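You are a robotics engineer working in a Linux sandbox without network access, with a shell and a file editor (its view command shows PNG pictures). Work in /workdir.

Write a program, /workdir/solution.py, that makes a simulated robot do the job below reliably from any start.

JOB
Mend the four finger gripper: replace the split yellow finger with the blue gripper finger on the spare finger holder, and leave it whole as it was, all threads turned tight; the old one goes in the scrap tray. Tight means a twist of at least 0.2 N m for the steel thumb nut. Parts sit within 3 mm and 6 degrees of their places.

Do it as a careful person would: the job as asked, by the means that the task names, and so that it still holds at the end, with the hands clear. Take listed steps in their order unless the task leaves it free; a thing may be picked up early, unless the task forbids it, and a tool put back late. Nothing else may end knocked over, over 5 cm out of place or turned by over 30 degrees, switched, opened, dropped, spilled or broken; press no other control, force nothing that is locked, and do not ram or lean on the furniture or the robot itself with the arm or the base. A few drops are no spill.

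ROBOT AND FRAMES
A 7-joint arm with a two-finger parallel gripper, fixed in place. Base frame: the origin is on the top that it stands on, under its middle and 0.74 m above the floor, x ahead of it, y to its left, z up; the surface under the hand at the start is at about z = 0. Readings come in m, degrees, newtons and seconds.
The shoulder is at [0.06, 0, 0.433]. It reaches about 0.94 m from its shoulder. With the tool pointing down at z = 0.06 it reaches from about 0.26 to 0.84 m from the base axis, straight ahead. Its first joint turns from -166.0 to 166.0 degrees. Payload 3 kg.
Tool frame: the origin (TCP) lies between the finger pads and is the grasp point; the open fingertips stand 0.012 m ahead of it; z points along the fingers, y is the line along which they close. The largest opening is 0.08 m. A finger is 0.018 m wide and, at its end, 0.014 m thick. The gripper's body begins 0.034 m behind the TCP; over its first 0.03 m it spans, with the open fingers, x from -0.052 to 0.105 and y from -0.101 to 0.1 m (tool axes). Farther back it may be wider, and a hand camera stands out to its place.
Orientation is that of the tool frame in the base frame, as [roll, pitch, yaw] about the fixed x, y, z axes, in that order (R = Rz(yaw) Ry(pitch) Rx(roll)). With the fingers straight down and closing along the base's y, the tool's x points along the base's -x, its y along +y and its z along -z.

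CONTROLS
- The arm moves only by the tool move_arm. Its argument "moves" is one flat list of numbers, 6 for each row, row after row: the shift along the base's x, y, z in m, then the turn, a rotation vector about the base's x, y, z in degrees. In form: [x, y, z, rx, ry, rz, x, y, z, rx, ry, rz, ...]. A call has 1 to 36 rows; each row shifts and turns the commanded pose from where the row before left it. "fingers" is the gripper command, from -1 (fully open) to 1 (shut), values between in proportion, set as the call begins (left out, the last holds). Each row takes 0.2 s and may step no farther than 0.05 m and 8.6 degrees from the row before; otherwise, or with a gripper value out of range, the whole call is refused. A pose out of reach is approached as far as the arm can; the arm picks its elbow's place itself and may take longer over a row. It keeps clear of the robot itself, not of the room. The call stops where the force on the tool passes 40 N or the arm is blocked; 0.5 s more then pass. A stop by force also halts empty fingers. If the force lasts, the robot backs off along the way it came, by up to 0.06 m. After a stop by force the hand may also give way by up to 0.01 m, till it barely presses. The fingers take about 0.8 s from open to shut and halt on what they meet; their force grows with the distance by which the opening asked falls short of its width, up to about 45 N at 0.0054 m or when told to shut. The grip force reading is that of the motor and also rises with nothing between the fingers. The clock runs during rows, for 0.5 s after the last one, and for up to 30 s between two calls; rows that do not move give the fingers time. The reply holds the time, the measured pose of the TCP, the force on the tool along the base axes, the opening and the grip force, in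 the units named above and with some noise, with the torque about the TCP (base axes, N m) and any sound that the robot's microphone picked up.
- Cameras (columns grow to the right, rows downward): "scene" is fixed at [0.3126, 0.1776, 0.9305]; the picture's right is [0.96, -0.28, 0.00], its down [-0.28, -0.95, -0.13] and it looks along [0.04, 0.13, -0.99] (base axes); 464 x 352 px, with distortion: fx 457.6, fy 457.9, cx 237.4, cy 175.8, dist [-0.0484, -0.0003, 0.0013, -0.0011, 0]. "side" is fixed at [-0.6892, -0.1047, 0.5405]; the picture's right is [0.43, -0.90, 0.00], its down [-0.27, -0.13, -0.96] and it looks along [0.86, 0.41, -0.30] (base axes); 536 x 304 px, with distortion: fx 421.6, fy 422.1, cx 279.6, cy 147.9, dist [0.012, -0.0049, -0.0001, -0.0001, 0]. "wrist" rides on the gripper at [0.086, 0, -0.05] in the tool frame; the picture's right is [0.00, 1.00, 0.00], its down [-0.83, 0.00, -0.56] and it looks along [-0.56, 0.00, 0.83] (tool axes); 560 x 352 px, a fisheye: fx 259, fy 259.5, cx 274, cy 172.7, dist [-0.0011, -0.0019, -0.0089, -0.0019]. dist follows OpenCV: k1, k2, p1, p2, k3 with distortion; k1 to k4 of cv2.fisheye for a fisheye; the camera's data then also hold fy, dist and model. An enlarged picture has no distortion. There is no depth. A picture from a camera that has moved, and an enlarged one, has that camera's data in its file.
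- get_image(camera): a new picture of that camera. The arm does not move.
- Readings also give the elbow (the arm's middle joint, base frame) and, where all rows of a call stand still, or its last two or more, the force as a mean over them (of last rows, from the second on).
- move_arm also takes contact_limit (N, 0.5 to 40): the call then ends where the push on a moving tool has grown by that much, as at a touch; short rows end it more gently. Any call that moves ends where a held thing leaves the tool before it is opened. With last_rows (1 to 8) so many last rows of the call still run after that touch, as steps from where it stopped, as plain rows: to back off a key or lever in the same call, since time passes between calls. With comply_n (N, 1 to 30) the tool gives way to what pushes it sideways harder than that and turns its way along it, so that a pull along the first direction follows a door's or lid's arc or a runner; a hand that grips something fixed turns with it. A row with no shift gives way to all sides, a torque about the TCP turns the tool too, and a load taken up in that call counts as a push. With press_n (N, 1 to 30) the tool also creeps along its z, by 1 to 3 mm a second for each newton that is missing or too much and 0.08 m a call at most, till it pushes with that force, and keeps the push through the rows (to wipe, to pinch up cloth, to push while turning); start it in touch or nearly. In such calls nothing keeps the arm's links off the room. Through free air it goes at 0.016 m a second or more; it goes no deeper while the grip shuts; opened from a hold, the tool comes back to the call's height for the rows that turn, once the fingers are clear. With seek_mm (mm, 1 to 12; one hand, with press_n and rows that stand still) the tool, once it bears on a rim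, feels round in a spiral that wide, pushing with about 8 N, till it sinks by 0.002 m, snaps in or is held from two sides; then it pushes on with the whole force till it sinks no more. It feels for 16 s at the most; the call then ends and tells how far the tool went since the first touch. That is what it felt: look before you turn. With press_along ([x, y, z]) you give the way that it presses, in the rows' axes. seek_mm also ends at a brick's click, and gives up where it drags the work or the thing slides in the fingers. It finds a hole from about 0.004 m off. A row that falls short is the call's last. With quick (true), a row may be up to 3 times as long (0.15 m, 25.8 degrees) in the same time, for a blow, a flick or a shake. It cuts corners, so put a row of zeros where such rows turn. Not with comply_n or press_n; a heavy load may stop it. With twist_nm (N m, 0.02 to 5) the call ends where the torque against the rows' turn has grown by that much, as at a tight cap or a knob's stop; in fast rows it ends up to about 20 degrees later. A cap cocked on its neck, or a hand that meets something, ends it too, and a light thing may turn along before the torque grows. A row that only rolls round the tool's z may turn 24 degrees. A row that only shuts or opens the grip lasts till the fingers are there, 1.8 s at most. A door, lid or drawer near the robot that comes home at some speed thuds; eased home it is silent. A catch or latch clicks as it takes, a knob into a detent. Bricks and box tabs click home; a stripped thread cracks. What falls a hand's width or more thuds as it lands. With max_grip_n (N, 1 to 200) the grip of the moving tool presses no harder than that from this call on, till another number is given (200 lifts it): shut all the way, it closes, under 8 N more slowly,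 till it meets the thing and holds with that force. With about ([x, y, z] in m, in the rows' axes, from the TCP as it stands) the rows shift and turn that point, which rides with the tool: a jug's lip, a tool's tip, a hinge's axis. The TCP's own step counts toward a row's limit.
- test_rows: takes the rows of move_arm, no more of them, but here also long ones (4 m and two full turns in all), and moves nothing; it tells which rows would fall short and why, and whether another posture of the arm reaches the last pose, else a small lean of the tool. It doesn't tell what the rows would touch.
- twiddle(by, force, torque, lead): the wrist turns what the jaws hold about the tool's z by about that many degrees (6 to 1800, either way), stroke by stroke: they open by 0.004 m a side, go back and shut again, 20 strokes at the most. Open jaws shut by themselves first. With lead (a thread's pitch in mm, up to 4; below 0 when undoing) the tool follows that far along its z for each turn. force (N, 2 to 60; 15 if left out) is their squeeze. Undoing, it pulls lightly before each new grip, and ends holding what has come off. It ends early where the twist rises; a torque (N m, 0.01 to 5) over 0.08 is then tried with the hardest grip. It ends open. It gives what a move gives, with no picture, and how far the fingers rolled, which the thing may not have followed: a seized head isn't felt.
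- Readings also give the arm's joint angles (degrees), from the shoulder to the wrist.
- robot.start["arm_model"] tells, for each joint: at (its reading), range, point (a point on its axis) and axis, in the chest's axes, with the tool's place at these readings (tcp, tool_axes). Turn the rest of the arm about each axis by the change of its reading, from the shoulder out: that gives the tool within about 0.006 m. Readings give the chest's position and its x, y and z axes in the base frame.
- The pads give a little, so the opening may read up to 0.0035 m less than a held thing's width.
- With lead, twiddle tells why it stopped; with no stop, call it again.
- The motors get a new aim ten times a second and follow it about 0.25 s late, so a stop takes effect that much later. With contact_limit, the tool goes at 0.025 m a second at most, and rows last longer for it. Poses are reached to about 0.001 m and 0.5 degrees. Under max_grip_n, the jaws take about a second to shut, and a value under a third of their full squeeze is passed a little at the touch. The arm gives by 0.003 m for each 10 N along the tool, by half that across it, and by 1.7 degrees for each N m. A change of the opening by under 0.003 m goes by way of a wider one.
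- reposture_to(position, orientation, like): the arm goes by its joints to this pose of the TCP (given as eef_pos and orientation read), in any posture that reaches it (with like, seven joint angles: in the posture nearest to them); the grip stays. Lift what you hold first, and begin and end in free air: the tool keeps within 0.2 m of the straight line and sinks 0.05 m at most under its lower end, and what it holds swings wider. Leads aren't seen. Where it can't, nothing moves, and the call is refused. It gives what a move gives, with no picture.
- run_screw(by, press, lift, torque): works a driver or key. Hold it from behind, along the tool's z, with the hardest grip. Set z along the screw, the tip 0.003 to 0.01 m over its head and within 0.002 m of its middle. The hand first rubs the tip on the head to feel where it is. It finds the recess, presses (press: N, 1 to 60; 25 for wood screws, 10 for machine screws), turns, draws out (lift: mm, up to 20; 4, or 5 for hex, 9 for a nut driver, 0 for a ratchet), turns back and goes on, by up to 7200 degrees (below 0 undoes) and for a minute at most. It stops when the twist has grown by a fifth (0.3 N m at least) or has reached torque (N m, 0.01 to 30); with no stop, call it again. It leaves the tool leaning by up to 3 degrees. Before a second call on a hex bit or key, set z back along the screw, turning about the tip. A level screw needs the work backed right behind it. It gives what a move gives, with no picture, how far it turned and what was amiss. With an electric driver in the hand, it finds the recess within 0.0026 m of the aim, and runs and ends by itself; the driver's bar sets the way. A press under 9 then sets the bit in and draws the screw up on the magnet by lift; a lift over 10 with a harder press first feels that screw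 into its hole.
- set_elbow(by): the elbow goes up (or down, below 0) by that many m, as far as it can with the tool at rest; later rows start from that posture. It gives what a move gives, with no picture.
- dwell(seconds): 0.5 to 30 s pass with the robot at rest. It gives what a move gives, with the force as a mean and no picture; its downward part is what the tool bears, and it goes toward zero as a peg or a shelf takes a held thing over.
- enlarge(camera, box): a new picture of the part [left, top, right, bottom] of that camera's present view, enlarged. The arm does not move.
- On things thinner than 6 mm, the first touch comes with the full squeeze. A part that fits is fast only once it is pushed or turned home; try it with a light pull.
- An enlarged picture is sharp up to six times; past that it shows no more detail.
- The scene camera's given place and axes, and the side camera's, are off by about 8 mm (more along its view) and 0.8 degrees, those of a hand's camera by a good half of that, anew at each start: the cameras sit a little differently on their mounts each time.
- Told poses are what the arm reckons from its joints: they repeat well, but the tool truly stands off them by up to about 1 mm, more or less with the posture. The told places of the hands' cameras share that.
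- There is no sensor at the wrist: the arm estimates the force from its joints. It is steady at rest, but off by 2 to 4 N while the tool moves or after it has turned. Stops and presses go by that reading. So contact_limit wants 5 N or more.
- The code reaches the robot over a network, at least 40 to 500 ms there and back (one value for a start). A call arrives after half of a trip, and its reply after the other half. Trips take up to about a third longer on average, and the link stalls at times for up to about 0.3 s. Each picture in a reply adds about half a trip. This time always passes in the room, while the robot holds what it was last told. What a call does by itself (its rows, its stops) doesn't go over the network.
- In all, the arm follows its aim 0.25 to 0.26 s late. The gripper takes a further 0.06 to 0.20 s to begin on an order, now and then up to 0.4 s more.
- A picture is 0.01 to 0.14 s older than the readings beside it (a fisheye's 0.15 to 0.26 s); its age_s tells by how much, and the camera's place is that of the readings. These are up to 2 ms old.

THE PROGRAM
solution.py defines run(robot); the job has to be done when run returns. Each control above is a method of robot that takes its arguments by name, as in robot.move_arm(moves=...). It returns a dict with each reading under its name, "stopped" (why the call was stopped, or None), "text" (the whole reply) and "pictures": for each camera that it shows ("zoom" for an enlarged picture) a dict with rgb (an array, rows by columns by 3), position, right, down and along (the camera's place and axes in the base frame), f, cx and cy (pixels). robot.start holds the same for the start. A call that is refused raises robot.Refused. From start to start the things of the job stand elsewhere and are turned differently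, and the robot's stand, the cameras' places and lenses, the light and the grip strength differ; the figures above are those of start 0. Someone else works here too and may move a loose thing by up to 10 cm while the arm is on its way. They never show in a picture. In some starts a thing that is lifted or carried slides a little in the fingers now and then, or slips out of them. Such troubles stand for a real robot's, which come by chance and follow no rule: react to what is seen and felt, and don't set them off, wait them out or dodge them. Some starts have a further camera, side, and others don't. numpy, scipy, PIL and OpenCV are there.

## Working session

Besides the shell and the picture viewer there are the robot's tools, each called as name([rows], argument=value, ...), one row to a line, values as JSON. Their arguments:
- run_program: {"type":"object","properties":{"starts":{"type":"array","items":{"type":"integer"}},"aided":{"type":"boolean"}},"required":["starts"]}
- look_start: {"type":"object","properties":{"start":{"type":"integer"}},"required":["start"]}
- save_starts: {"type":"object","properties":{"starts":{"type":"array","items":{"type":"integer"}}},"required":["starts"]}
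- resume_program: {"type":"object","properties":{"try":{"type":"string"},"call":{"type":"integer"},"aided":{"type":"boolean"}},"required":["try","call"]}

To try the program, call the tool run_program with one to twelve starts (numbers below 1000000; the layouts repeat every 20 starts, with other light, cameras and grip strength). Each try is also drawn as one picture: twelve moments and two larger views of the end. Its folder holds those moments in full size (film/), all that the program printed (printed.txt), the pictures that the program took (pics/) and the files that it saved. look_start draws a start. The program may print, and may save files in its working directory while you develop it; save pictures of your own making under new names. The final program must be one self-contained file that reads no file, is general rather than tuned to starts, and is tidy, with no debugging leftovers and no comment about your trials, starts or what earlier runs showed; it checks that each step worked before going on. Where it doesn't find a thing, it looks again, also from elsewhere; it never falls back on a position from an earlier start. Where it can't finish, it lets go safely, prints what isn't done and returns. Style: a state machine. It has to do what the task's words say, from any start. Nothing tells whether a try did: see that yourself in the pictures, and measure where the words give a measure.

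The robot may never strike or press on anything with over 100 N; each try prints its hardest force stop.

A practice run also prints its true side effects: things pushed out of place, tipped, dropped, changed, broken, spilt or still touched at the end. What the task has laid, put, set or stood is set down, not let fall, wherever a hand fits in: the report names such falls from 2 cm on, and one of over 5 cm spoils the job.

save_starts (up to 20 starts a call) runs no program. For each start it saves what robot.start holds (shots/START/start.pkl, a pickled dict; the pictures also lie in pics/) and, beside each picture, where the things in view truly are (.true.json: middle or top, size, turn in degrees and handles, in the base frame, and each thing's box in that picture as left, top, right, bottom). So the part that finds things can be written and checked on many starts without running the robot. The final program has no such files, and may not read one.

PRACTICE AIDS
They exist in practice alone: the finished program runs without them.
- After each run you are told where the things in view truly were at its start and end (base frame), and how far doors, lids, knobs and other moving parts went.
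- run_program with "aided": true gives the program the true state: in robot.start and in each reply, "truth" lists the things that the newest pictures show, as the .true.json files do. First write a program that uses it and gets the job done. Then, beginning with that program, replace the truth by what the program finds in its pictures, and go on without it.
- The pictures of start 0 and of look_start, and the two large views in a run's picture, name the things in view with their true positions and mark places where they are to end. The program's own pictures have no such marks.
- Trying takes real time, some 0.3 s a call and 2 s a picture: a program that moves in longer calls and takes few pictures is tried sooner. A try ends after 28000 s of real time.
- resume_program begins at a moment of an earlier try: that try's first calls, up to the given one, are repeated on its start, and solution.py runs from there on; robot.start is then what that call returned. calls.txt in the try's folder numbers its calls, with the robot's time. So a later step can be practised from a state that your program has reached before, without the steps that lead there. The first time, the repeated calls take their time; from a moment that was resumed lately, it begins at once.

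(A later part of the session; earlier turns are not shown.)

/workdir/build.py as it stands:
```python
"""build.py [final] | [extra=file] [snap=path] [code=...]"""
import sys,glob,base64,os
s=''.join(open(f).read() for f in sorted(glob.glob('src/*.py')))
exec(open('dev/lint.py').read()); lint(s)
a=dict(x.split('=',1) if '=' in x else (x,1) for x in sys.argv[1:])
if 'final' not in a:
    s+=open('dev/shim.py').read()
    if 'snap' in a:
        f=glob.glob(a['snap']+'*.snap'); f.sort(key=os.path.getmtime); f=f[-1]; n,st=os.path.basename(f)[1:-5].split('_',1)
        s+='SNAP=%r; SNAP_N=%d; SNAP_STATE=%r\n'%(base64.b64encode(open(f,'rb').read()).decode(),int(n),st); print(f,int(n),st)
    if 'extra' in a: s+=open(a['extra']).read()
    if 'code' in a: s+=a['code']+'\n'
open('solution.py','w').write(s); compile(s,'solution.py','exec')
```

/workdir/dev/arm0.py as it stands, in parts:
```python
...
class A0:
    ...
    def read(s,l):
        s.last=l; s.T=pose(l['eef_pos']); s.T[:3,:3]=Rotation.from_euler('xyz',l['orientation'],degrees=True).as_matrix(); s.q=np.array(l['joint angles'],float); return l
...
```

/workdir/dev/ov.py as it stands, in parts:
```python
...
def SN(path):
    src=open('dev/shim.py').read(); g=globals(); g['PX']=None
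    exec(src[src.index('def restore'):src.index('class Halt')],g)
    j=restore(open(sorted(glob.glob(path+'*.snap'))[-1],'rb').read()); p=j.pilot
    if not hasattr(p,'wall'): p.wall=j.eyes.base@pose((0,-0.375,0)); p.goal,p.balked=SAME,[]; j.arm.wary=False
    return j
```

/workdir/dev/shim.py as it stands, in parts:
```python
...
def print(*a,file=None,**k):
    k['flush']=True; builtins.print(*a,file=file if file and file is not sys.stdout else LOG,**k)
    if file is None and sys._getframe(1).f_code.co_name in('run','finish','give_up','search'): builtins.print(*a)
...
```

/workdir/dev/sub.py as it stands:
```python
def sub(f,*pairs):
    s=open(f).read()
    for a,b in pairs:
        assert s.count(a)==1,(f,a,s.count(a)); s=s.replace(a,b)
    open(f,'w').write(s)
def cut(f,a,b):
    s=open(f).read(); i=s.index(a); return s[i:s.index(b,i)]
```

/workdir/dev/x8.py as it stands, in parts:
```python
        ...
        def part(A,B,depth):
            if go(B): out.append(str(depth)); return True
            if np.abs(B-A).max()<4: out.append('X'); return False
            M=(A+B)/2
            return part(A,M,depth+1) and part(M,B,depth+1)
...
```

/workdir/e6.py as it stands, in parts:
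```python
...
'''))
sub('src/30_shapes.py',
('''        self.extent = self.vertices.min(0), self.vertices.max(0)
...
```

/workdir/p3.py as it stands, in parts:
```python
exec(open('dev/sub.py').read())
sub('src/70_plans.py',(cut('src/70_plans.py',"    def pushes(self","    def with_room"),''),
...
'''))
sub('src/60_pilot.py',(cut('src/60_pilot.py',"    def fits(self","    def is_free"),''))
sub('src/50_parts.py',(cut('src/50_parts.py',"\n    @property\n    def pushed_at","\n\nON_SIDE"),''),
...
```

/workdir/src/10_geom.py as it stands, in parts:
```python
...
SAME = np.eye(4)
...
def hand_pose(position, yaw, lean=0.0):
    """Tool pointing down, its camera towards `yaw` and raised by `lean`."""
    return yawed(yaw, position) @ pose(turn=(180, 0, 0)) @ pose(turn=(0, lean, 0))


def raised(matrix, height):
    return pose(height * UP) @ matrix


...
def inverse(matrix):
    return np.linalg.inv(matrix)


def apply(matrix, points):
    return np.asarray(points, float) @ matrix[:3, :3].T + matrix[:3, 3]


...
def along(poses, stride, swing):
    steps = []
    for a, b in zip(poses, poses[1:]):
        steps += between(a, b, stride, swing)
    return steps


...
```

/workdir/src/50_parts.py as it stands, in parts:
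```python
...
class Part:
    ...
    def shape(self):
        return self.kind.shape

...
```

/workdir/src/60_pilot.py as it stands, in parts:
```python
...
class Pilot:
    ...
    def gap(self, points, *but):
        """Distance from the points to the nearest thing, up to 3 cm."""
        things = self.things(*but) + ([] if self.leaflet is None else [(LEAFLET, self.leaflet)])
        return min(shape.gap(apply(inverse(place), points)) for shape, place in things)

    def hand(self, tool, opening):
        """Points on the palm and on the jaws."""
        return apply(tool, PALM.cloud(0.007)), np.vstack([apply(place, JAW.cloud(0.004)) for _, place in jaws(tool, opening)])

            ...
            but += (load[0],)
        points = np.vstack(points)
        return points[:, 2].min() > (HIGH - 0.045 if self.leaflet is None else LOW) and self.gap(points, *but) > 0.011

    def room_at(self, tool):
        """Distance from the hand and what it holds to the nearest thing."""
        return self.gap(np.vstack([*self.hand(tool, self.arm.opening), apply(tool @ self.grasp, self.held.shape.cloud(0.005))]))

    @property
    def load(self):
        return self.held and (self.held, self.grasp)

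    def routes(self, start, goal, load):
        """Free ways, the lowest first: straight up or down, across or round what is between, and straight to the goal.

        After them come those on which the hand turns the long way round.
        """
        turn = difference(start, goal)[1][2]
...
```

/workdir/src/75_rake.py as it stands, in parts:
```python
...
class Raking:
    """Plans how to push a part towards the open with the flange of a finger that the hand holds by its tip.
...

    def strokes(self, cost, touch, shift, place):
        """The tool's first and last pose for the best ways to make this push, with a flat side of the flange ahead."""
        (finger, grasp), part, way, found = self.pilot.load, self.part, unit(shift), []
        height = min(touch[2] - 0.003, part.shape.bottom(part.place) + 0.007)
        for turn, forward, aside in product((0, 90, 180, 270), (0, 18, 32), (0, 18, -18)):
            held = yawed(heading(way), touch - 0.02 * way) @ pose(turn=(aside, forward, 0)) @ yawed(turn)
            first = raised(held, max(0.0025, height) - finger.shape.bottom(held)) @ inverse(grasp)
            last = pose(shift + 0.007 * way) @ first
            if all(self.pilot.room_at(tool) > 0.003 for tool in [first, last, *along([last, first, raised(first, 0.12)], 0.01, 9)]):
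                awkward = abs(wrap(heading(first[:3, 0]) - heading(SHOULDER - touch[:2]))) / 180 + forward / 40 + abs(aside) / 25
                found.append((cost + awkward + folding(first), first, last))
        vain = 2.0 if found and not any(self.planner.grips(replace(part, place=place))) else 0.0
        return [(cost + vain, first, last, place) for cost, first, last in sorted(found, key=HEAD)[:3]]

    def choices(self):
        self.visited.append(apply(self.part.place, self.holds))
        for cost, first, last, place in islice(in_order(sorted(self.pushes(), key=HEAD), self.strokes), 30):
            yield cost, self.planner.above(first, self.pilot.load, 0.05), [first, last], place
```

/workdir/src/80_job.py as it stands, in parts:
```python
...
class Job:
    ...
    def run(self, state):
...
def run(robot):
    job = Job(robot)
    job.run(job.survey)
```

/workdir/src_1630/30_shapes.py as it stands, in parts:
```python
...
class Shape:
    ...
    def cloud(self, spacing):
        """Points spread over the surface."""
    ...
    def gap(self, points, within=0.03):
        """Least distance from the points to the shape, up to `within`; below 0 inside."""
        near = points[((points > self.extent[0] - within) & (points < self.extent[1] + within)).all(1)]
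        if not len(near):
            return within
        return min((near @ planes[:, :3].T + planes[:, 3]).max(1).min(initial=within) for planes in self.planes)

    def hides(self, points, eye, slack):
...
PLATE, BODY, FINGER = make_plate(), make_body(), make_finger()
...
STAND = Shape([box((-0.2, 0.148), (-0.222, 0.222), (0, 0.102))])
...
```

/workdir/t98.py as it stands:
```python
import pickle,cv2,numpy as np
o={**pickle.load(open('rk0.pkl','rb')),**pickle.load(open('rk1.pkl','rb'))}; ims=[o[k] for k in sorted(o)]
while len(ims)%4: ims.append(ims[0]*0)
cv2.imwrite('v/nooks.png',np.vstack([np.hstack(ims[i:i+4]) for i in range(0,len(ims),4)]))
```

View /workdir/v/nooks.png

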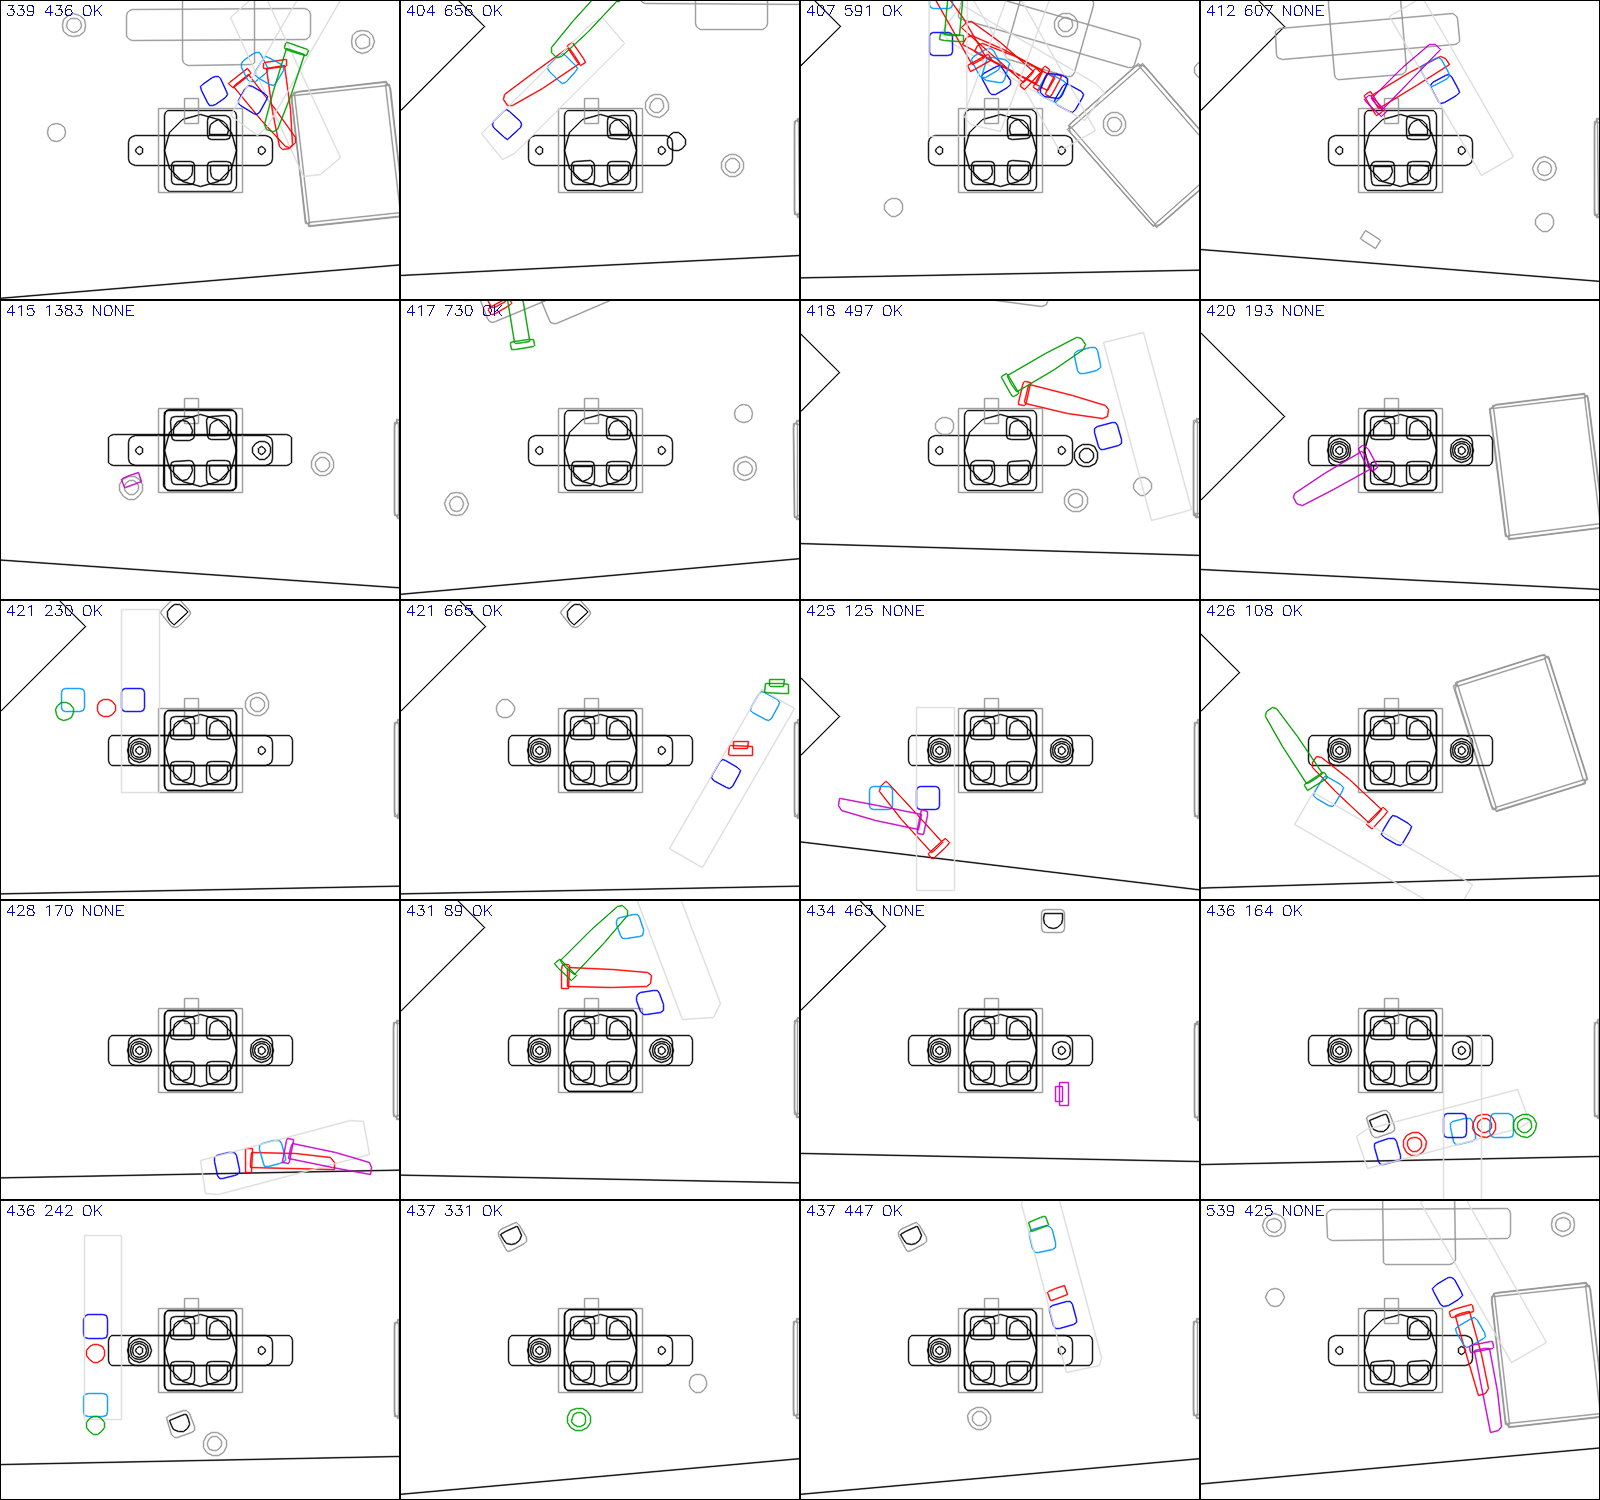

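```bash
cd /workdir && cat > t99.py <<'E'
exec(open('dry.py').read().split("if __name__")[0]); V=True
import cProfile,pstats
job=SN('runs/052_start539/s0425_reach'); part=job.part; p=job.pilot
p.held=job.parts[1]; p.grasp=inverse(hand_pose((-0.001,0,0.079),90,10)); job.arm.opening=0.014; part.lost=True
print([len(x) for x in p.hand(SAME,0.01)],len(FINGER.cloud(0.005)))
RK=Raking(job.planner,part)
cProfile.run('r=next(RK.choices())','/tmp/pr'); pstats.Stats('/tmp/pr').sort_stats('cumtime').print_stats(22)
E
OMP_NUM_THREADS=1 timeout 300 python3 t99.py | cut -c1-150
```

```text
[2907, 542] 422
Wed Dec 23 17:20:11 2026    /tmp/pr

         16861464 function calls (16765257 primitive calls) in 49.612 seconds

   Ordered by: cumulative time
   List reduced from 236 to 22 due to restriction <22>

   ncalls  tottime  percall  cumtime  percall filename:lineno(function)
        1    0.005    0.005   49.612   49.612 {built-in method builtins.exec}
        1    0.000    0.000   49.607   49.607 <string>:1(<module>)
        2    0.000    0.000   49.607   24.803 <string>:62(choices)
        1    0.000    0.000   49.606   49.606 {built-in method builtins.next}
     47/2    0.013    0.000   47.837   23.918 <string>:121(in_order)
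      185    0.152    0.001   47.835    0.259 <string>:48(strokes)
    16281    0.038    0.000   39.795    0.002 <string>:50(gap)
116022/21600    0.172    0.000   38.148    0.002 {built-in method builtins.min}
   242550    0.267    0.000   38.081    0.000 <string>:53(<genexpr>)
   226269    8.897    0.000   28.959    0.000 <string>:64(gap)
    17180    0.019    0.000   28.442    0.002 <string>:56(<genexpr>)
     6660    0.006    0.000   28.441    0.004 {built-in method builtins.all}
    10520    0.060    0.000   28.423    0.003 <string>:82(room_at)
   876540   16.870    0.000   16.870    0.000 {method 'reduce' of 'numpy.ufunc' objects}
       45    0.006    0.000   12.900    0.287 {built-in method builtins.any}
     5130    0.005    0.000   12.878    0.003 <string>:81(if_free)
     5130    0.011    0.000   12.874    0.003 <string>:47(tightness)
     5130    0.104    0.000   12.862    0.003 <string>:59(tightness)
   226269    0.118    0.000   11.342    0.000 {method 'all' of 'numpy.ndarray' objects}
   356202    2.811    0.000    8.579    0.000 <string>:69(<genexpr>)
   344056    6.967    0.000    7.034    0.000 <string>:64(apply)
```

```bash
cd /workdir && python3 - <<'E'
exec(open('dev/sub.py').read())
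sub('src/30_shapes.py',('''        near = points[((points > self.extent[0] - within) & (points < self.extent[1] + within)).all(1)]
        if not len(near):
            return within
        return min((near @ planes[:, :3].T + planes[:, 3]).max(1).min(initial=within) for planes in self.planes)
''','''        columns = np.ascontiguousarray(points.T)
        near = columns[:, ((columns > self.extent[0][:, None] - within) & (columns < self.extent[1][:, None] + within)).all(0)]
        if not near.size:
            return within
        return min((planes[:, :3] @ near + planes[:, 3:]).max(0).min(initial=within) for planes in self.planes)
'''))
sub('src/60_pilot.py',('''        return min(shape.gap(apply(inverse(place), points)) for shape, place in things)
''','''        columns = np.ascontiguousarray(points.T)
        low, high = columns.min(1), columns.max(1)
        return min(shape.gap((place[:3, :3].T @ (columns - place[:3, 3:])).T) for shape, place in things
                   if shape is STAND or np.linalg.norm(place[:3, 3] - np.clip(place[:3, 3], low, high)) < shape.size + 0.03)
'''),('''        return self.gap(np.vstack([*self.hand(tool, self.arm.opening), apply(tool @ self.grasp, self.held.shape.cloud(0.005))]))
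''','''        room = self.gap(apply(tool @ self.grasp, self.held.shape.cloud(0.005)))
        return min(room, self.gap(np.vstack(self.hand(tool, self.arm.opening)))) if room > 0 else room
'''))
E
OMP_NUM_THREADS=1 timeout 300 python3 t99.py | cut -c1-150
```

```text
[2907, 542] 422
Wed Dec 23 17:20:47 2026    /tmp/pr

         16349465 function calls (16256252 primitive calls) in 22.926 seconds

   Ordered by: cumulative time
   List reduced from 236 to 22 due to restriction <22>

   ncalls  tottime  percall  cumtime  percall filename:lineno(function)
        1    0.000    0.000   22.926   22.926 {built-in method builtins.exec}
        1    0.000    0.000   22.926   22.926 <string>:1(<module>)
        2    0.000    0.000   22.926   11.463 <string>:62(choices)
        1    0.000    0.000   22.926   22.926 {built-in method builtins.next}
     47/2    0.013    0.000   21.429   10.714 <string>:121(in_order)
      185    0.142    0.001   21.427    0.116 <string>:48(strokes)
    23335    0.069    0.000   13.661    0.001 <string>:50(gap)
127136/35708    0.165    0.000   11.360    0.000 {built-in method builtins.min}
   235276    2.375    0.000   11.291    0.000 <string>:55(<genexpr>)
    17180    0.014    0.000   10.113    0.001 <string>:56(<genexpr>)
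     6660    0.005    0.000   10.113    0.002 {built-in method builtins.all}
    10520    0.065    0.000   10.099    0.001 <string>:85(room_at)
   211941    2.899    0.000    6.943    0.000 <string>:64(gap)
       45    0.003    0.000    4.860    0.108 {built-in method builtins.any}
     5130    0.004    0.000    4.842    0.001 <string>:81(if_free)
     5130    0.011    0.000    4.838    0.001 <string>:47(tightness)
     5130    0.105    0.000    4.827    0.001 <string>:62(tightness)
   368275    2.160    0.000    3.450    0.000 <string>:70(<genexpr>)
   357069    2.363    0.000    3.089    0.000 <string>:35(pose)
       45    0.524    0.012    2.905    0.065 <string>:57(grips)
     6660    0.025    0.000    2.728    0.000 <string>:114(along)
    13320    0.608    0.000    2.703    0.000 <string>:102(between)
```

```bash
cd /workdir && python3 - <<'E'
exec(open('dev/sub.py').read())
sub('src/60_pilot.py',(cut('src/60_pilot.py','        low, high = columns.min(1)','\n    def hand('),'''        return min(shape.gap((place[:3, :3].T @ (columns - place[:3, 3:])).T) for shape, place in things)
'''))
sub('src/75_rake.py',("            if all(self.pilot.room_at(tool) > 0.003 for tool in [first, last, *along([last, first, raised(first, 0.12)], 0.01, 9)]):",
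"            if self.is_clear([first, last]) and self.is_clear(along([last, first, raised(first, 0.12)], 0.01, 9)):"),
('''    def strokes(''','''    def is_clear(self, tools):
        """Whether the finger and the hand have room at all these poses."""
        pilot, (finger, grasp) = self.pilot, self.pilot.load
        return (all(pilot.gap(apply(tool @ grasp, finger.shape.cloud(0.005))) > 0.002 for tool in tools)
                and all(pilot.gap(np.vstack(pilot.hand(tool, pilot.arm.opening))) > 0.003 for tool in tools))

    def strokes('''))
sub('src/60_pilot.py',(cut('src/60_pilot.py','    def room_at(','    @property\n    def load'),''))
E
python3 build.py; rm rk?.pkl; export OMP_NUM_THREADS=1; (timeout 400 python3 t97.py 0 > o1.txt 2>&1 & timeout 400 python3 t97.py 1 > o2.txt 2>&1; wait); cat o1.txt o2.txt; python3 t98.py
```

```text
unused names []
unused members []
longest line 148
048_start339 436 split yellow finger OK ['6.1', '2.6'] 4.9 16s
049_start412 607 split yellow finger NONE ['5.2', '6.5', '7.5'] None 35s
050_start420 193 spare blue finger OK ['8.7', '9.5', '9.5', '5.3', '1.9'] 3.2 47s
050_start434 463 far thumb nut OK ['4.3'] 0.9 3s
049_start407 591 split yellow finger OK ['2.6'] 0.4 10s
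049_start415 1383 near spacer NONE [] None 6s
050_start425 125 spare blue finger OK ['5.7', '3.7'] 4.0 32s
052_start539 425 split yellow finger OK ['3.3'] 6.3 4s
```

View /workdir/v/nooks.png

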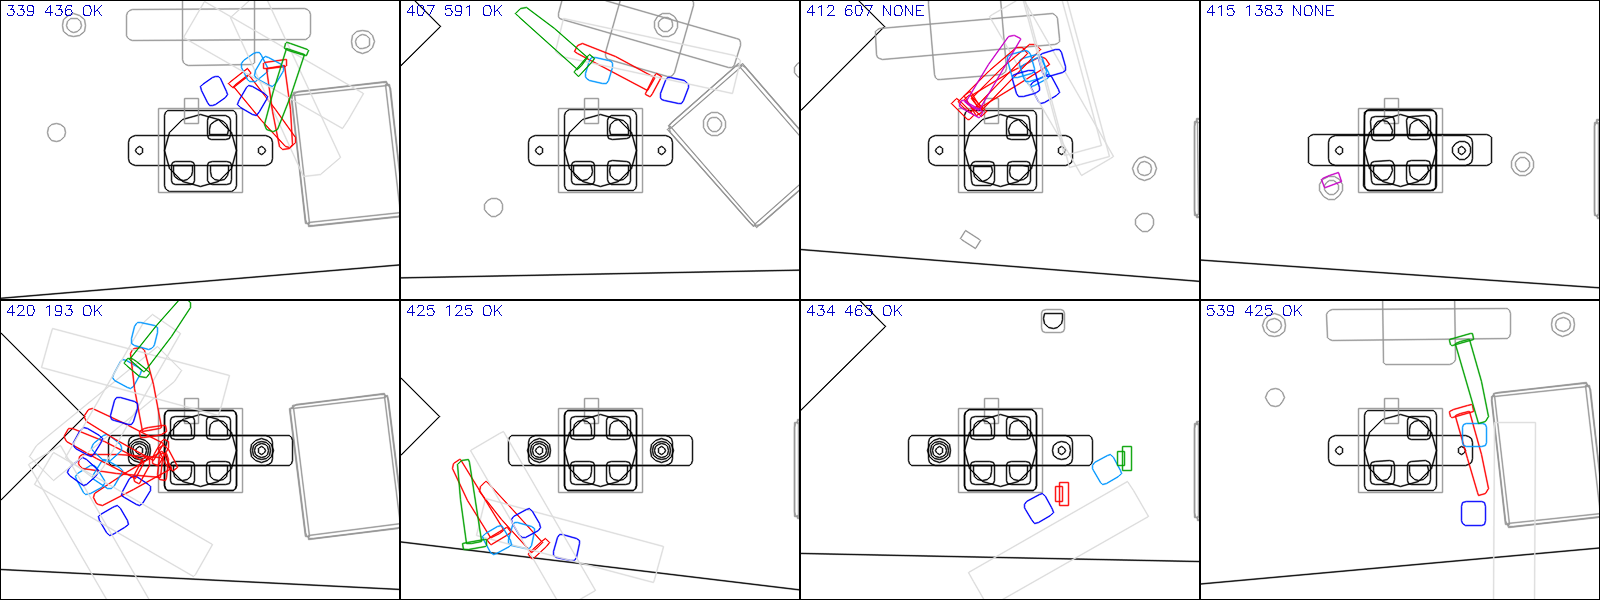

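```bash
cd /workdir && python3 build.py snap=runs/052_start539/s0425_choose; sed -n 420,428p runs/052_start539/calls.txt | cut -c1-150
```

```text
unused names []
unused members []
longest line 148
runs/052_start539/s0425_choose.snap 425 choose
420 860.8 s dwell
421 860.9 s get_image
422 869.0 s move_arm
423 872.0 s move_arm
424 873.1 s dwell
425 873.2 s get_image
426 877.1 s move_arm
427 878.3 s move_arm
428 881.9 s move_arm
```

resume_program(try="052_start539", call=425)

```text
start 539: the program ran to its end; ended at 2018 s after 430 calls; force stops 0; side effects: mend scrap was pushed out of place; mend split is still touched; mend scrap is still touched; mend scrap does not stay where it was left; picture: runs/053_start539/film.png
truly, at the start (base frame, m): blue gripper finger middle [0.368, 0.354, 0.115], turned 135.0 degrees; blue gripper finger middle [0.306, 0.153, 0.049], turned -153.0 degrees; blue gripper finger middle [0.403, 0.318, 0.115], turned -45.0 degrees; blue gripper finger middle [0.375, 0.29, 0.115], turned -45.0 degrees; retainer plate middle [0.371, 0.322, 0.076], turned -135.0 degrees; red spacer middle [0.419, 0.37, 0.085], turned -135.0 degrees; red spacer middle [0.323, 0.274, 0.085], turned -135.0 degrees; steel thumb nut middle [0.419, 0.37, 0.097], turned -135.0 degrees; steel thumb nut middle [0.323, 0.274, 0.097], turned -135.0 degrees; split yellow finger middle [0.339, 0.325, 0.115], turned 135.0 degrees; mend scrap top [0.489, 0.436, 0.004], turned -39.0 degrees; gripper leaflet middle [0.526, 0.158, 0.133], turned -130.0 degrees; stock carton middle [0.371, -0.103, 0.03], turned -134.0 degrees; stock carton middle [0.327, -0.146, 0.035], turned -136.0 degrees; stock carton middle [0.284, -0.19, 0.025], turned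 -138.0 degrees; stock carton middle [0.24, -0.234, 0.03], turned -133.0 degrees
truly, at the end (base frame, m): blue gripper finger middle [0.335, 0.333, 0.081], turned 125.0 degrees; blue gripper finger middle [0.358, 0.194, 0.049], turned -3.0 degrees; blue gripper finger middle [0.456, 0.294, 0.011], turned 105.0 degrees; blue gripper finger middle [0.404, 0.249, 0.015], turned 69.0 degrees; retainer plate middle [0.284, 0.433, 0.004], turned -139.0 degrees; red spacer middle [0.553, 0.535, 0.005], turned -135.0 degrees; red spacer middle [0.231, 0.265, 0.005], turned -134.0 degrees; steel thumb nut middle [0.398, 0.548, 0.008], turned -112.0 degrees; steel thumb nut middle [0.173, 0.321, 0.008], turned -106.0 degrees; split yellow finger middle [0.44, 0.723, 0.263], turned 130.0 degrees; mend scrap top [0.353, 0.697, 0.228], turned 166.0 degrees; scrap tray middle [0.349, 0.701, 0.237], turned 166.0 degrees; door lever middle [0.609, 1.049, 0.281], turned to -0.0 degrees (shut 0.0, open 40.0)
truly, parts that move: door lever turns from 0 (shut) to 40 (open) degrees: -0 at the start, -0 to -0 on the way, -0 at the end
rake: the spare blue finger met something on its way behind the split yellow finger
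reach: the jaws met something on their way round the split yellow finger
The scrap tray is nowhere to be found.
Not done: split yellow finger, spare blue finger, retainer plate, far spacer, near spacer, near thumb nut, far thumb nut
```

```bash
cd /workdir; cat runs/053_start539/log.txt | cut -c1-200 | head -150
```

```text
[425 t0 cpu1] reach split yellow finger 
[425 t0 cpu1] reach spare blue finger 
   swing [  1. -13.  46. 141.  16.  57.  55.] True
   swing [  27.  -15.   -0.  150. -155.  -26. -122.] True
   swing [  16.   16.    2.  145. -155.  -23. -123.] True
   fit confirm [448] q 0.80 [ 0.1 -0.3  0. ] [-0.  -0.   0.7]
   fit confirm [451] q 0.83 [0.1 0.2 0. ] [-0.   0.  -0.2]
[453 t911 cpu9] lift spare blue finger 
[456 t915 cpu9] rake spare blue finger 
   fit locate_in_hand [458] q 0.74 [ 1.5  2.7 -1.1] [-1.7  0.5 -0.1]
[464 t963 cpu31] recover spare blue finger 
[465 t970 cpu31] search  
   fit best_of [471, 474] q 0.63 [ 0.3  0.8 -1.1] [-0.3 -1.  -0.8]
   fit best_of [471, 474] q 0.68 [-0.3  1.2 -1.1] [-0.4 -0.1 -1.8]
   fit best_of [471, 474] q 0.50 [-1.   1.1 -1. ] [-0.2  0.5 -0.3]
   fit best_of [471, 474] q 0.52 [-1.6 -1.6 -0.8] [-0.1 -0.  -1.1]
   fit best_of [471, 474] q 0.25 [-2.3 -1.3 -0.2] [-0.3 -0.4 -2.8]
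   fit best_of [471, 474] q 0.19 [-1.2 -2.4 -0.5] [-0.1 -1.5 -2.7]
   fit best_of [471, 474] q 0.20 [-1.6  1.5 -0. ] [-0.1 -0.4  1.2]
   fit best_of [471, 474] q 0.63 [-2.8  2.6 -1. ] [-0.5 -0.  -1.8]
   fit best_of [471, 474] q 0.63 [ 0.3  0.9 -1.1] [-0.4 -0.9 -0.7]
   fit best_of [471, 474] q 0.18 [-2.7  1.   0.2] [0.4 0.6 1.8]
   fit best_of [471, 474] q 0.24 [-1.7 -2.1 -0.1] [ 0.1  0.2 -2.7]
   fit best_of [471, 474] q 0.26 [-2.4  3.4 -0.1] [-0.1 -0.7  7.1]
   fit best_of [471, 474] q 0.24 [ 3.  -0.3  0.1] [0.1 0.4 1.9]
   fit best_of [471, 474] q 0.27 [-1.3 -0.4 -0.4] [0.1 0.8 0.1]
   fit best_of [471, 474] q 0.50 [-0.3 -1.5 -0.6] [-0.3 -0.4 -1.2]
   fit best_of [471, 474] q 0.51 [-2.2 -2.4 -0.8] [-0.1 -0.1 -1.1]
   fit best_of [471, 474] q 0.63 [ 0.1  0.6 -1.1] [-0.2 -1.  -0.7]
   fit best_of [471, 474] q 0.67 [-0.1  1.2 -1.1] [-0.4 -0.1 -1.8]
   fit best_of [471, 474] q 0.20 [2.6 4.2 0. ] [ 0.1  0.3 -1.8]
   fit best_of [471, 474] q 0.26 [-0.4 -3.3 -0.2] [-0.8 -1.6  0.8]
   fit best_of [471, 474] q 0.21 [ 3.2 -2.1 -0.1] [-0.3 -0.7 -1.4]
   fit best_of [471, 474] q 0.70 [-0.9 -0.4 -3.3] [-4.5  0.6  1. ]
   fit best_of [471, 474] q 0.63 [-0.1 -0.2 -0.7] [-3.1  0.2  0.7]
   fit best_of [471, 474] q 0.66 [-0.1 -0.1 -0. ] [ 0.1 -0.1  0.1]
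   fit best_of [471, 474] q 0.68 [-2.6 -1.2 -3.1] [-4.5  0.5  2.8]
   fit best_of [471, 474] q 0.64 [-0.  -0.1 -0.6] [-2.6  0.   0.6]
   fit best_of [471, 474] q 0.67 [-0.  -0.  -0.1] [-0.6  0.2  0.1]
   fit best_of [471, 474] q 0.65 [-3.1 -1.3 -3.4] [-3.9  1.1  1.7]
   fit best_of [471, 474] q 0.67 [-0.1  0.  -0.1] [-0.4  0.4 -0. ]
   fit best_of [471, 474] q 0.67 [-0. -0. -0.] [-0.1 -0.   0.1]
   fit best_of [471, 474] q 0.63 [-1.1 -0.7 -3.8] [-5.   0.1  0.6]
   fit best_of [471, 474] q 0.59 [-0.1 -0.1 -0.2] [-0.7  0.1  0.1]
   fit best_of [471, 474] q 0.67 [-0.4  0.2  0.1] [ 1.2  1.4 -0.9]
   fit best_of [471, 474] q 0.52 [-3.7 -1.4 -3.2] [0.9 2.9 0.7]
   fit best_of [471, 474] q 0.55 [-0.9 -1.  -0.7] [-2.8  1.2  1.1]
   fit best_of [471, 474] q 0.53 [-0.1 -0.2 -0.1] [-1.5  0.6  0.4]
   fit best_of [471, 474] q 0.51 [-4.3 -2.7 -3.7] [-2.9  0.4  0.1]
   fit best_of [471, 474] q 0.57 [ 0.2 -0.1 -0. ] [-1.7  0.1  0.2]
   fit best_of [471, 474] q 0.52 [ 0.1 -0.3 -0.4] [-1.4 -1.3  0.2]
   fit best_of [471, 474] q 0.61 [-3.4  0.1 -3.4] [-1.   3.8  0.9]
   fit best_of [471, 474] q 0.59 [-0.6 -0.4 -0.9] [-2.6  1.3  0.5]
   fit best_of [471, 474] q 0.60 [-0.1 -0.3  0.2] [-2.6  1.8  0.3]
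   recognise split yellow finger [471, 474] [400.4 404.2  11.4] 1.27 [353.6 431.4  12.9] yaw -121.8 tilt 93.7
[474 t990 cpu37] rake spare blue finger 
   fit locate_in_hand [475] q 0.75 [1.  3.  2.7] [-2.3  1.2 -1.3]
[480 t1024 cpu43] recover spare blue finger 
[481 t1031 cpu43] search  
   fit best_of [487, 490] q 0.24 [0.1 2.8 0. ] [ 0.4 -0.1  1. ]
   fit best_of [487, 490] q 0.25 [-0.1  3.   0.1] [ 0.1 -0.   1.3]
   fit best_of [487, 490] q 0.20 [ 2.4  0.5 -0.1] [ 0.3 -0.3 -0.5]
   fit best_of [487, 490] q 0.19 [-0.9 -1.5 -0.1] [-0.9  0.3 -1.7]
   fit best_of [487, 490] q 0.19 [-1.6 -2.5 -0.1] [-0.1  0.3 -1.6]
   fit best_of [487, 490] q 0.21 [-1.2 -2.  -0. ] [-1.1  0.2 -1.3]
   fit best_of [487, 490] q 0.29 [ 0.2  0.9 -0. ] [-0.2 -0.1  0.5]
   fit best_of [487, 490] q 0.23 [-0.3 -0.7 -0.8] [0.2 0.  2.2]
   fit best_of [487, 490] q 0.24 [-1.4 -0.5 -0.2] [ 0.7  0.2 -7.6]
   fit best_of [487, 490] q 0.17 [ 1.7 -0.3  0.2] [-0.7 -0.8 -9.8]
   fit best_of [487, 490] q 0.24 [-0.7 -0.4  0. ] [-0.   1.6  2.5]
   fit best_of [487, 490] q 0.20 [-1.4 -0.4  0.2] [ 0.5 -0.9 -6.3]
   fit best_of [487, 490] q 0.23 [-1.9 -0.7  0.1] [-0.7  1.9  2.5]
   fit best_of [487, 490] q 0.19 [ 1.2 -0.6  0.3] [-1.7  0.4  8.6]
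   fit best_of [487, 490] q 0.21 [-0.3 -0.7 -0.1] [ 0.2 -0.3  1.1]
   fit best_of [487, 490] q 0.27 [0.5 3.7 0.1] [ 0.1 -0.   1.3]
   fit best_of [487, 490] q 0.19 [-4.  -0.4 -0. ] [-0.6  0.2 -3.6]
   fit best_of [487, 490] q 0.19 [-0.7 -3.8 -0.2] [-0.5  0.1 -0.4]
   fit best_of [487, 490] q 0.11 [-1.   5.4 -0.2] [-0.3  0.   2.4]
   fit best_of [487, 490] q 0.11 [-0.9  3.3 -0.2] [0.2 0.  8.3]
   fit best_of [487, 490] q 0.10 [-1.4 -3.7 -0.1] [-0.4  0.1 -2.9]
   fit best_of [487, 490] q 0.40 [ 1.  -0.2 -0.6] [ 1.2 -0.4 -1.3]
   fit best_of [487, 490] q 0.31 [-0.5  3.1 -0.1] [-2.6  0.8 -2.7]
   fit best_of [487, 490] q 0.63 [ 1.3  0.2 -1.1] [ 2.1 -0.3 -0.4]
   fit best_of [487, 490] q 0.10 [-1.2 -5.1 -0.1] [-0.6  0.  -2.9]
   fit best_of [487, 490] q 0.13 [ 3.1 -1.6 -0.2] [-0.7  0.5 -1.1]
   fit best_of [487, 490] q 0.16 [-1.6 -1.7  0.1] [ 0.4  0.1 -3.8]
   fit best_of [487, 490] q 0.18 [-0.3  2.1 -0.2] [0.7 0.1 2.1]
   fit best_of [487, 490] q 0.21 [-2.4 -2.1  0.5] [-1.8  0.5 -3. ]
   fit best_of [487, 490] q 0.17 [0.2 0.  1.9] [-2.   0.2  0.3]
   fit best_of [487, 490] q 0.18 [0.  0.1 0.2] [ 0.4  0.6 -0.1]
   fit best_of [487, 490] q 0.20 [-1.9 -1.4  1.2] [-2.1  1.4 -2.8]
   fit best_of [487, 490] q 0.19 [-0.2 -0.1  0.5] [-0.2  0.5 -0.2]
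   fit best_of [487, 490] q 0.17 [ 0.2 -0.3  1.8] [-2.1 -0.1  0.4]
   fit best_of [487, 490] q 0.21 [-3.5 -2.3  0.4] [ 0.1  0.6 -2.4]
   fit best_of [487, 490] q 0.24 [-0.  -0.1  0.1] [ 0.1  0.5 -0.1]
   fit best_of [487, 490] q 0.22 [ 0.1 -0.1  0.1] [0.1 0.3 0.1]
   fit best_of [487, 490] q 0.18 [-3.1 -2.8  0.3] [ 0.1  0.7 -2.1]
   fit best_of [487, 490] q 0.20 [-0.2 -0.1  0. ] [ 0.2  0.4 -0.1]
   fit best_of [487, 490] q 0.22 [-0.   0.1 -0.3] [ 0.3  0.4 -0.1]
   fit best_of [487, 490] q 0.23 [ 1.1 -2.3 -0.3] [-4.3  3.3 -0.9]
   fit best_of [487, 490] q 0.17 [-0.6 -1.2 -0.1] [ 2.3  4.3 -1.2]
   fit best_of [487, 490] q 0.20 [0.5 0.6 0.1] [0.7 1.8 0.6]
   fit best_of [487, 490] q 0.20 [ 1.2 -2.4 -0.9] [-2.8  4.5 -0.6]
   fit best_of [487, 490] q 0.19 [-0.7 -1.   1.3] [-1.   2.1 -1.1]
   fit best_of [487, 490] q 0.27 [-0.2  0.2  0.7] [ 0.3  1.6 -0.3]
   fit best_of [487, 490] q 0.17 [-0.2 -1.3  0. ] [-4.4  1.6 -2. ]
   fit best_of [487, 490] q 0.18 [ 0.2 -0.2  1.5] [-1.7 -0.5  0.5]
   fit best_of [487, 490] q 0.18 [-0.1  0.1 -0.2] [ 0.5 -0.5 -0.1]
   recognise split yellow finger [487, 490] [382.  448.6  10.6] 1.25 [394.7 498.1  12.3] yaw 76.8 tilt 96.2
[490 t1047 cpu51] rake spare blue finger 
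   fit locate_in_hand [491] q 0.78 [3.4 0.2 2.4] [-0.2  2.4 -0.2]
[496 t1096 cpu76] recover spare blue finger 
[497 t1102 cpu76] search  
   fit best_of [503, 506] q 0.46 [5.9 1.1 0.2] [-1.7  0.1 -6. ]
   fit best_of [503, 506] q 0.27 [3.4 0.5 0. ] [-1.1  0.  -3.6]
   fit best_of [503, 506] q 0.11 [ 2.2  1.9 -0. ] [-0.1 -0.1  1.2]
   fit best_of [503, 506] q 0.21 [-2.3  1.4 -0.1] [ 0.  -0.1 -3.6]
   fit best_of [503, 506] q 0.34 [ 6.7 -0.2  0.5] [-1.3 -0.4 -5.7]
   fit best_of [503, 506] q 0.19 [-3.2  0.6 -0.2] [-0.  -0.1 -6.2]
   fit best_of [503, 506] q 0.17 [ 4.4 -0.5  0.1] [-0.2 -0.2  6.1]
   fit best_of [503, 506] q 0.17 [ 0.3 -0.4 -0. ] [ 0.8 -1.4  4. ]
   fit best_of [503, 506] q 0.15 [-0.6 -0.8  0. ] [ 1.  -0.6 -3.1]
   fit best_of [503, 506] q 0.15 [ 1.1 -0.9 -0. ] [-1.1  0.5  2.5]
   fit best_of [503, 506] q 0.18 [ 0.5 -0.3 -0. ] [-0.4  0.5  2.5]
   fit best_of [503, 506] q 0.13 [-2.5 -2.7 -0. ] [ 0.3  0.4 -8.4]
   fit best_of [503, 506] q 0.07 [-0.9  1.7  0. ] [0.2 0.9 9.9]
   fit best_of [503, 506] q 0.15 [ 1.   0.7 -0. ] [-0.1  0.3 -4.2]
   fit best_of [503, 506] q 0.29 [ 4.5 -4.7  0.1] [ 0.7 -0.2 -5.6]
   fit best_of [503, 506] q 0.15 [4.5 0.7 0.2] [ 0.  -0.  -5.1]
   fit best_of [503, 506] q 0.15 [ 0.9 -0.2  0.1] [-0.3  0.   0.4]
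   fit best_of [503, 506] q 0.25 [ 3.6 -4.9  0.4] [-0.3  0.1 -4.2]
   fit best_of [503, 506] q 0.11 [-1.3  0.9 -0.1] [-0.3 -0.  -2. ]
   fit best_of [503, 506] q 0.18 [-3.2 -1.5  0.1] [-0.1  0.1  3.7]
   fit best_of [503, 506] q 0.12 [-3.  -3.3  0.3] [ 1.  -0.  -3.8]
   fit best_of [503, 506] q 0.22 [-1.6  2.6 -0. ] [ 0.4 -0.1 -1.6]
   fit best_of [503, 506] q 0.17 [-0.4  2.6 -0.1] [ 0.3 -0.1 -4.6]
   fit best_of [503, 506] q 0.19 [ 4.   1.5 -0.1] [ 0.3 -0.2  5.2]
   fit best_of [503, 506] q 0.15 [2.8 1.6 0.2] [ 0.9 -0.2 -2.4]
   fit best_of [503, 506] q 0.15 [3.  2.3 0.1] [-0.1  0.1 -1.7]
   fit best_of [503, 506] q 0.26 [5.6 0.6 0.1] [ 0.7 -0.2  7. ]
   fit best_of [503, 506] q 0.18 [0.4 3.  0.2] [ 0.5  0.  -0.1]
   fit best_of [503, 506] q 0.23 [ 0.9 -3.7 -0.1] [-1.4  4.3 -1. ]
   fit best_of [503, 506] q 0.26 [-0.2  0.5 -0.5] [-2.2  7.9 -1.7]
   fit best_of [503, 506] q 0.30 [ 0.3  0.2 -0.2] [-1.1  1.8 -0.8]
   fit best_of [503, 506] q 0.24 [ 0.5 -3.2  0.7] [-1.8  5.2 -1.5]
   fit best_of [503, 506] q 0.26 [ 0.   0.6 -0.7] [-1.6  7.6 -1.8]
   fit best_of [503, 506] q 0.24 [ 1.3 -0.3 -1.9] [ 1.   2.2 -0.9]
   fit best_of [503, 506] q 0.26 [ 1.5 -3.5  0.5] [-3.   5.2 -2.6]
   fit best_of [503, 506] q 0.28 [0.1 0.2 0.1] [-2.3  2.4 -1.5]
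   fit best_of [503, 506] q 0.26 [-0.1  0.   0. ] [-0.8  1.1 -0.5]
```

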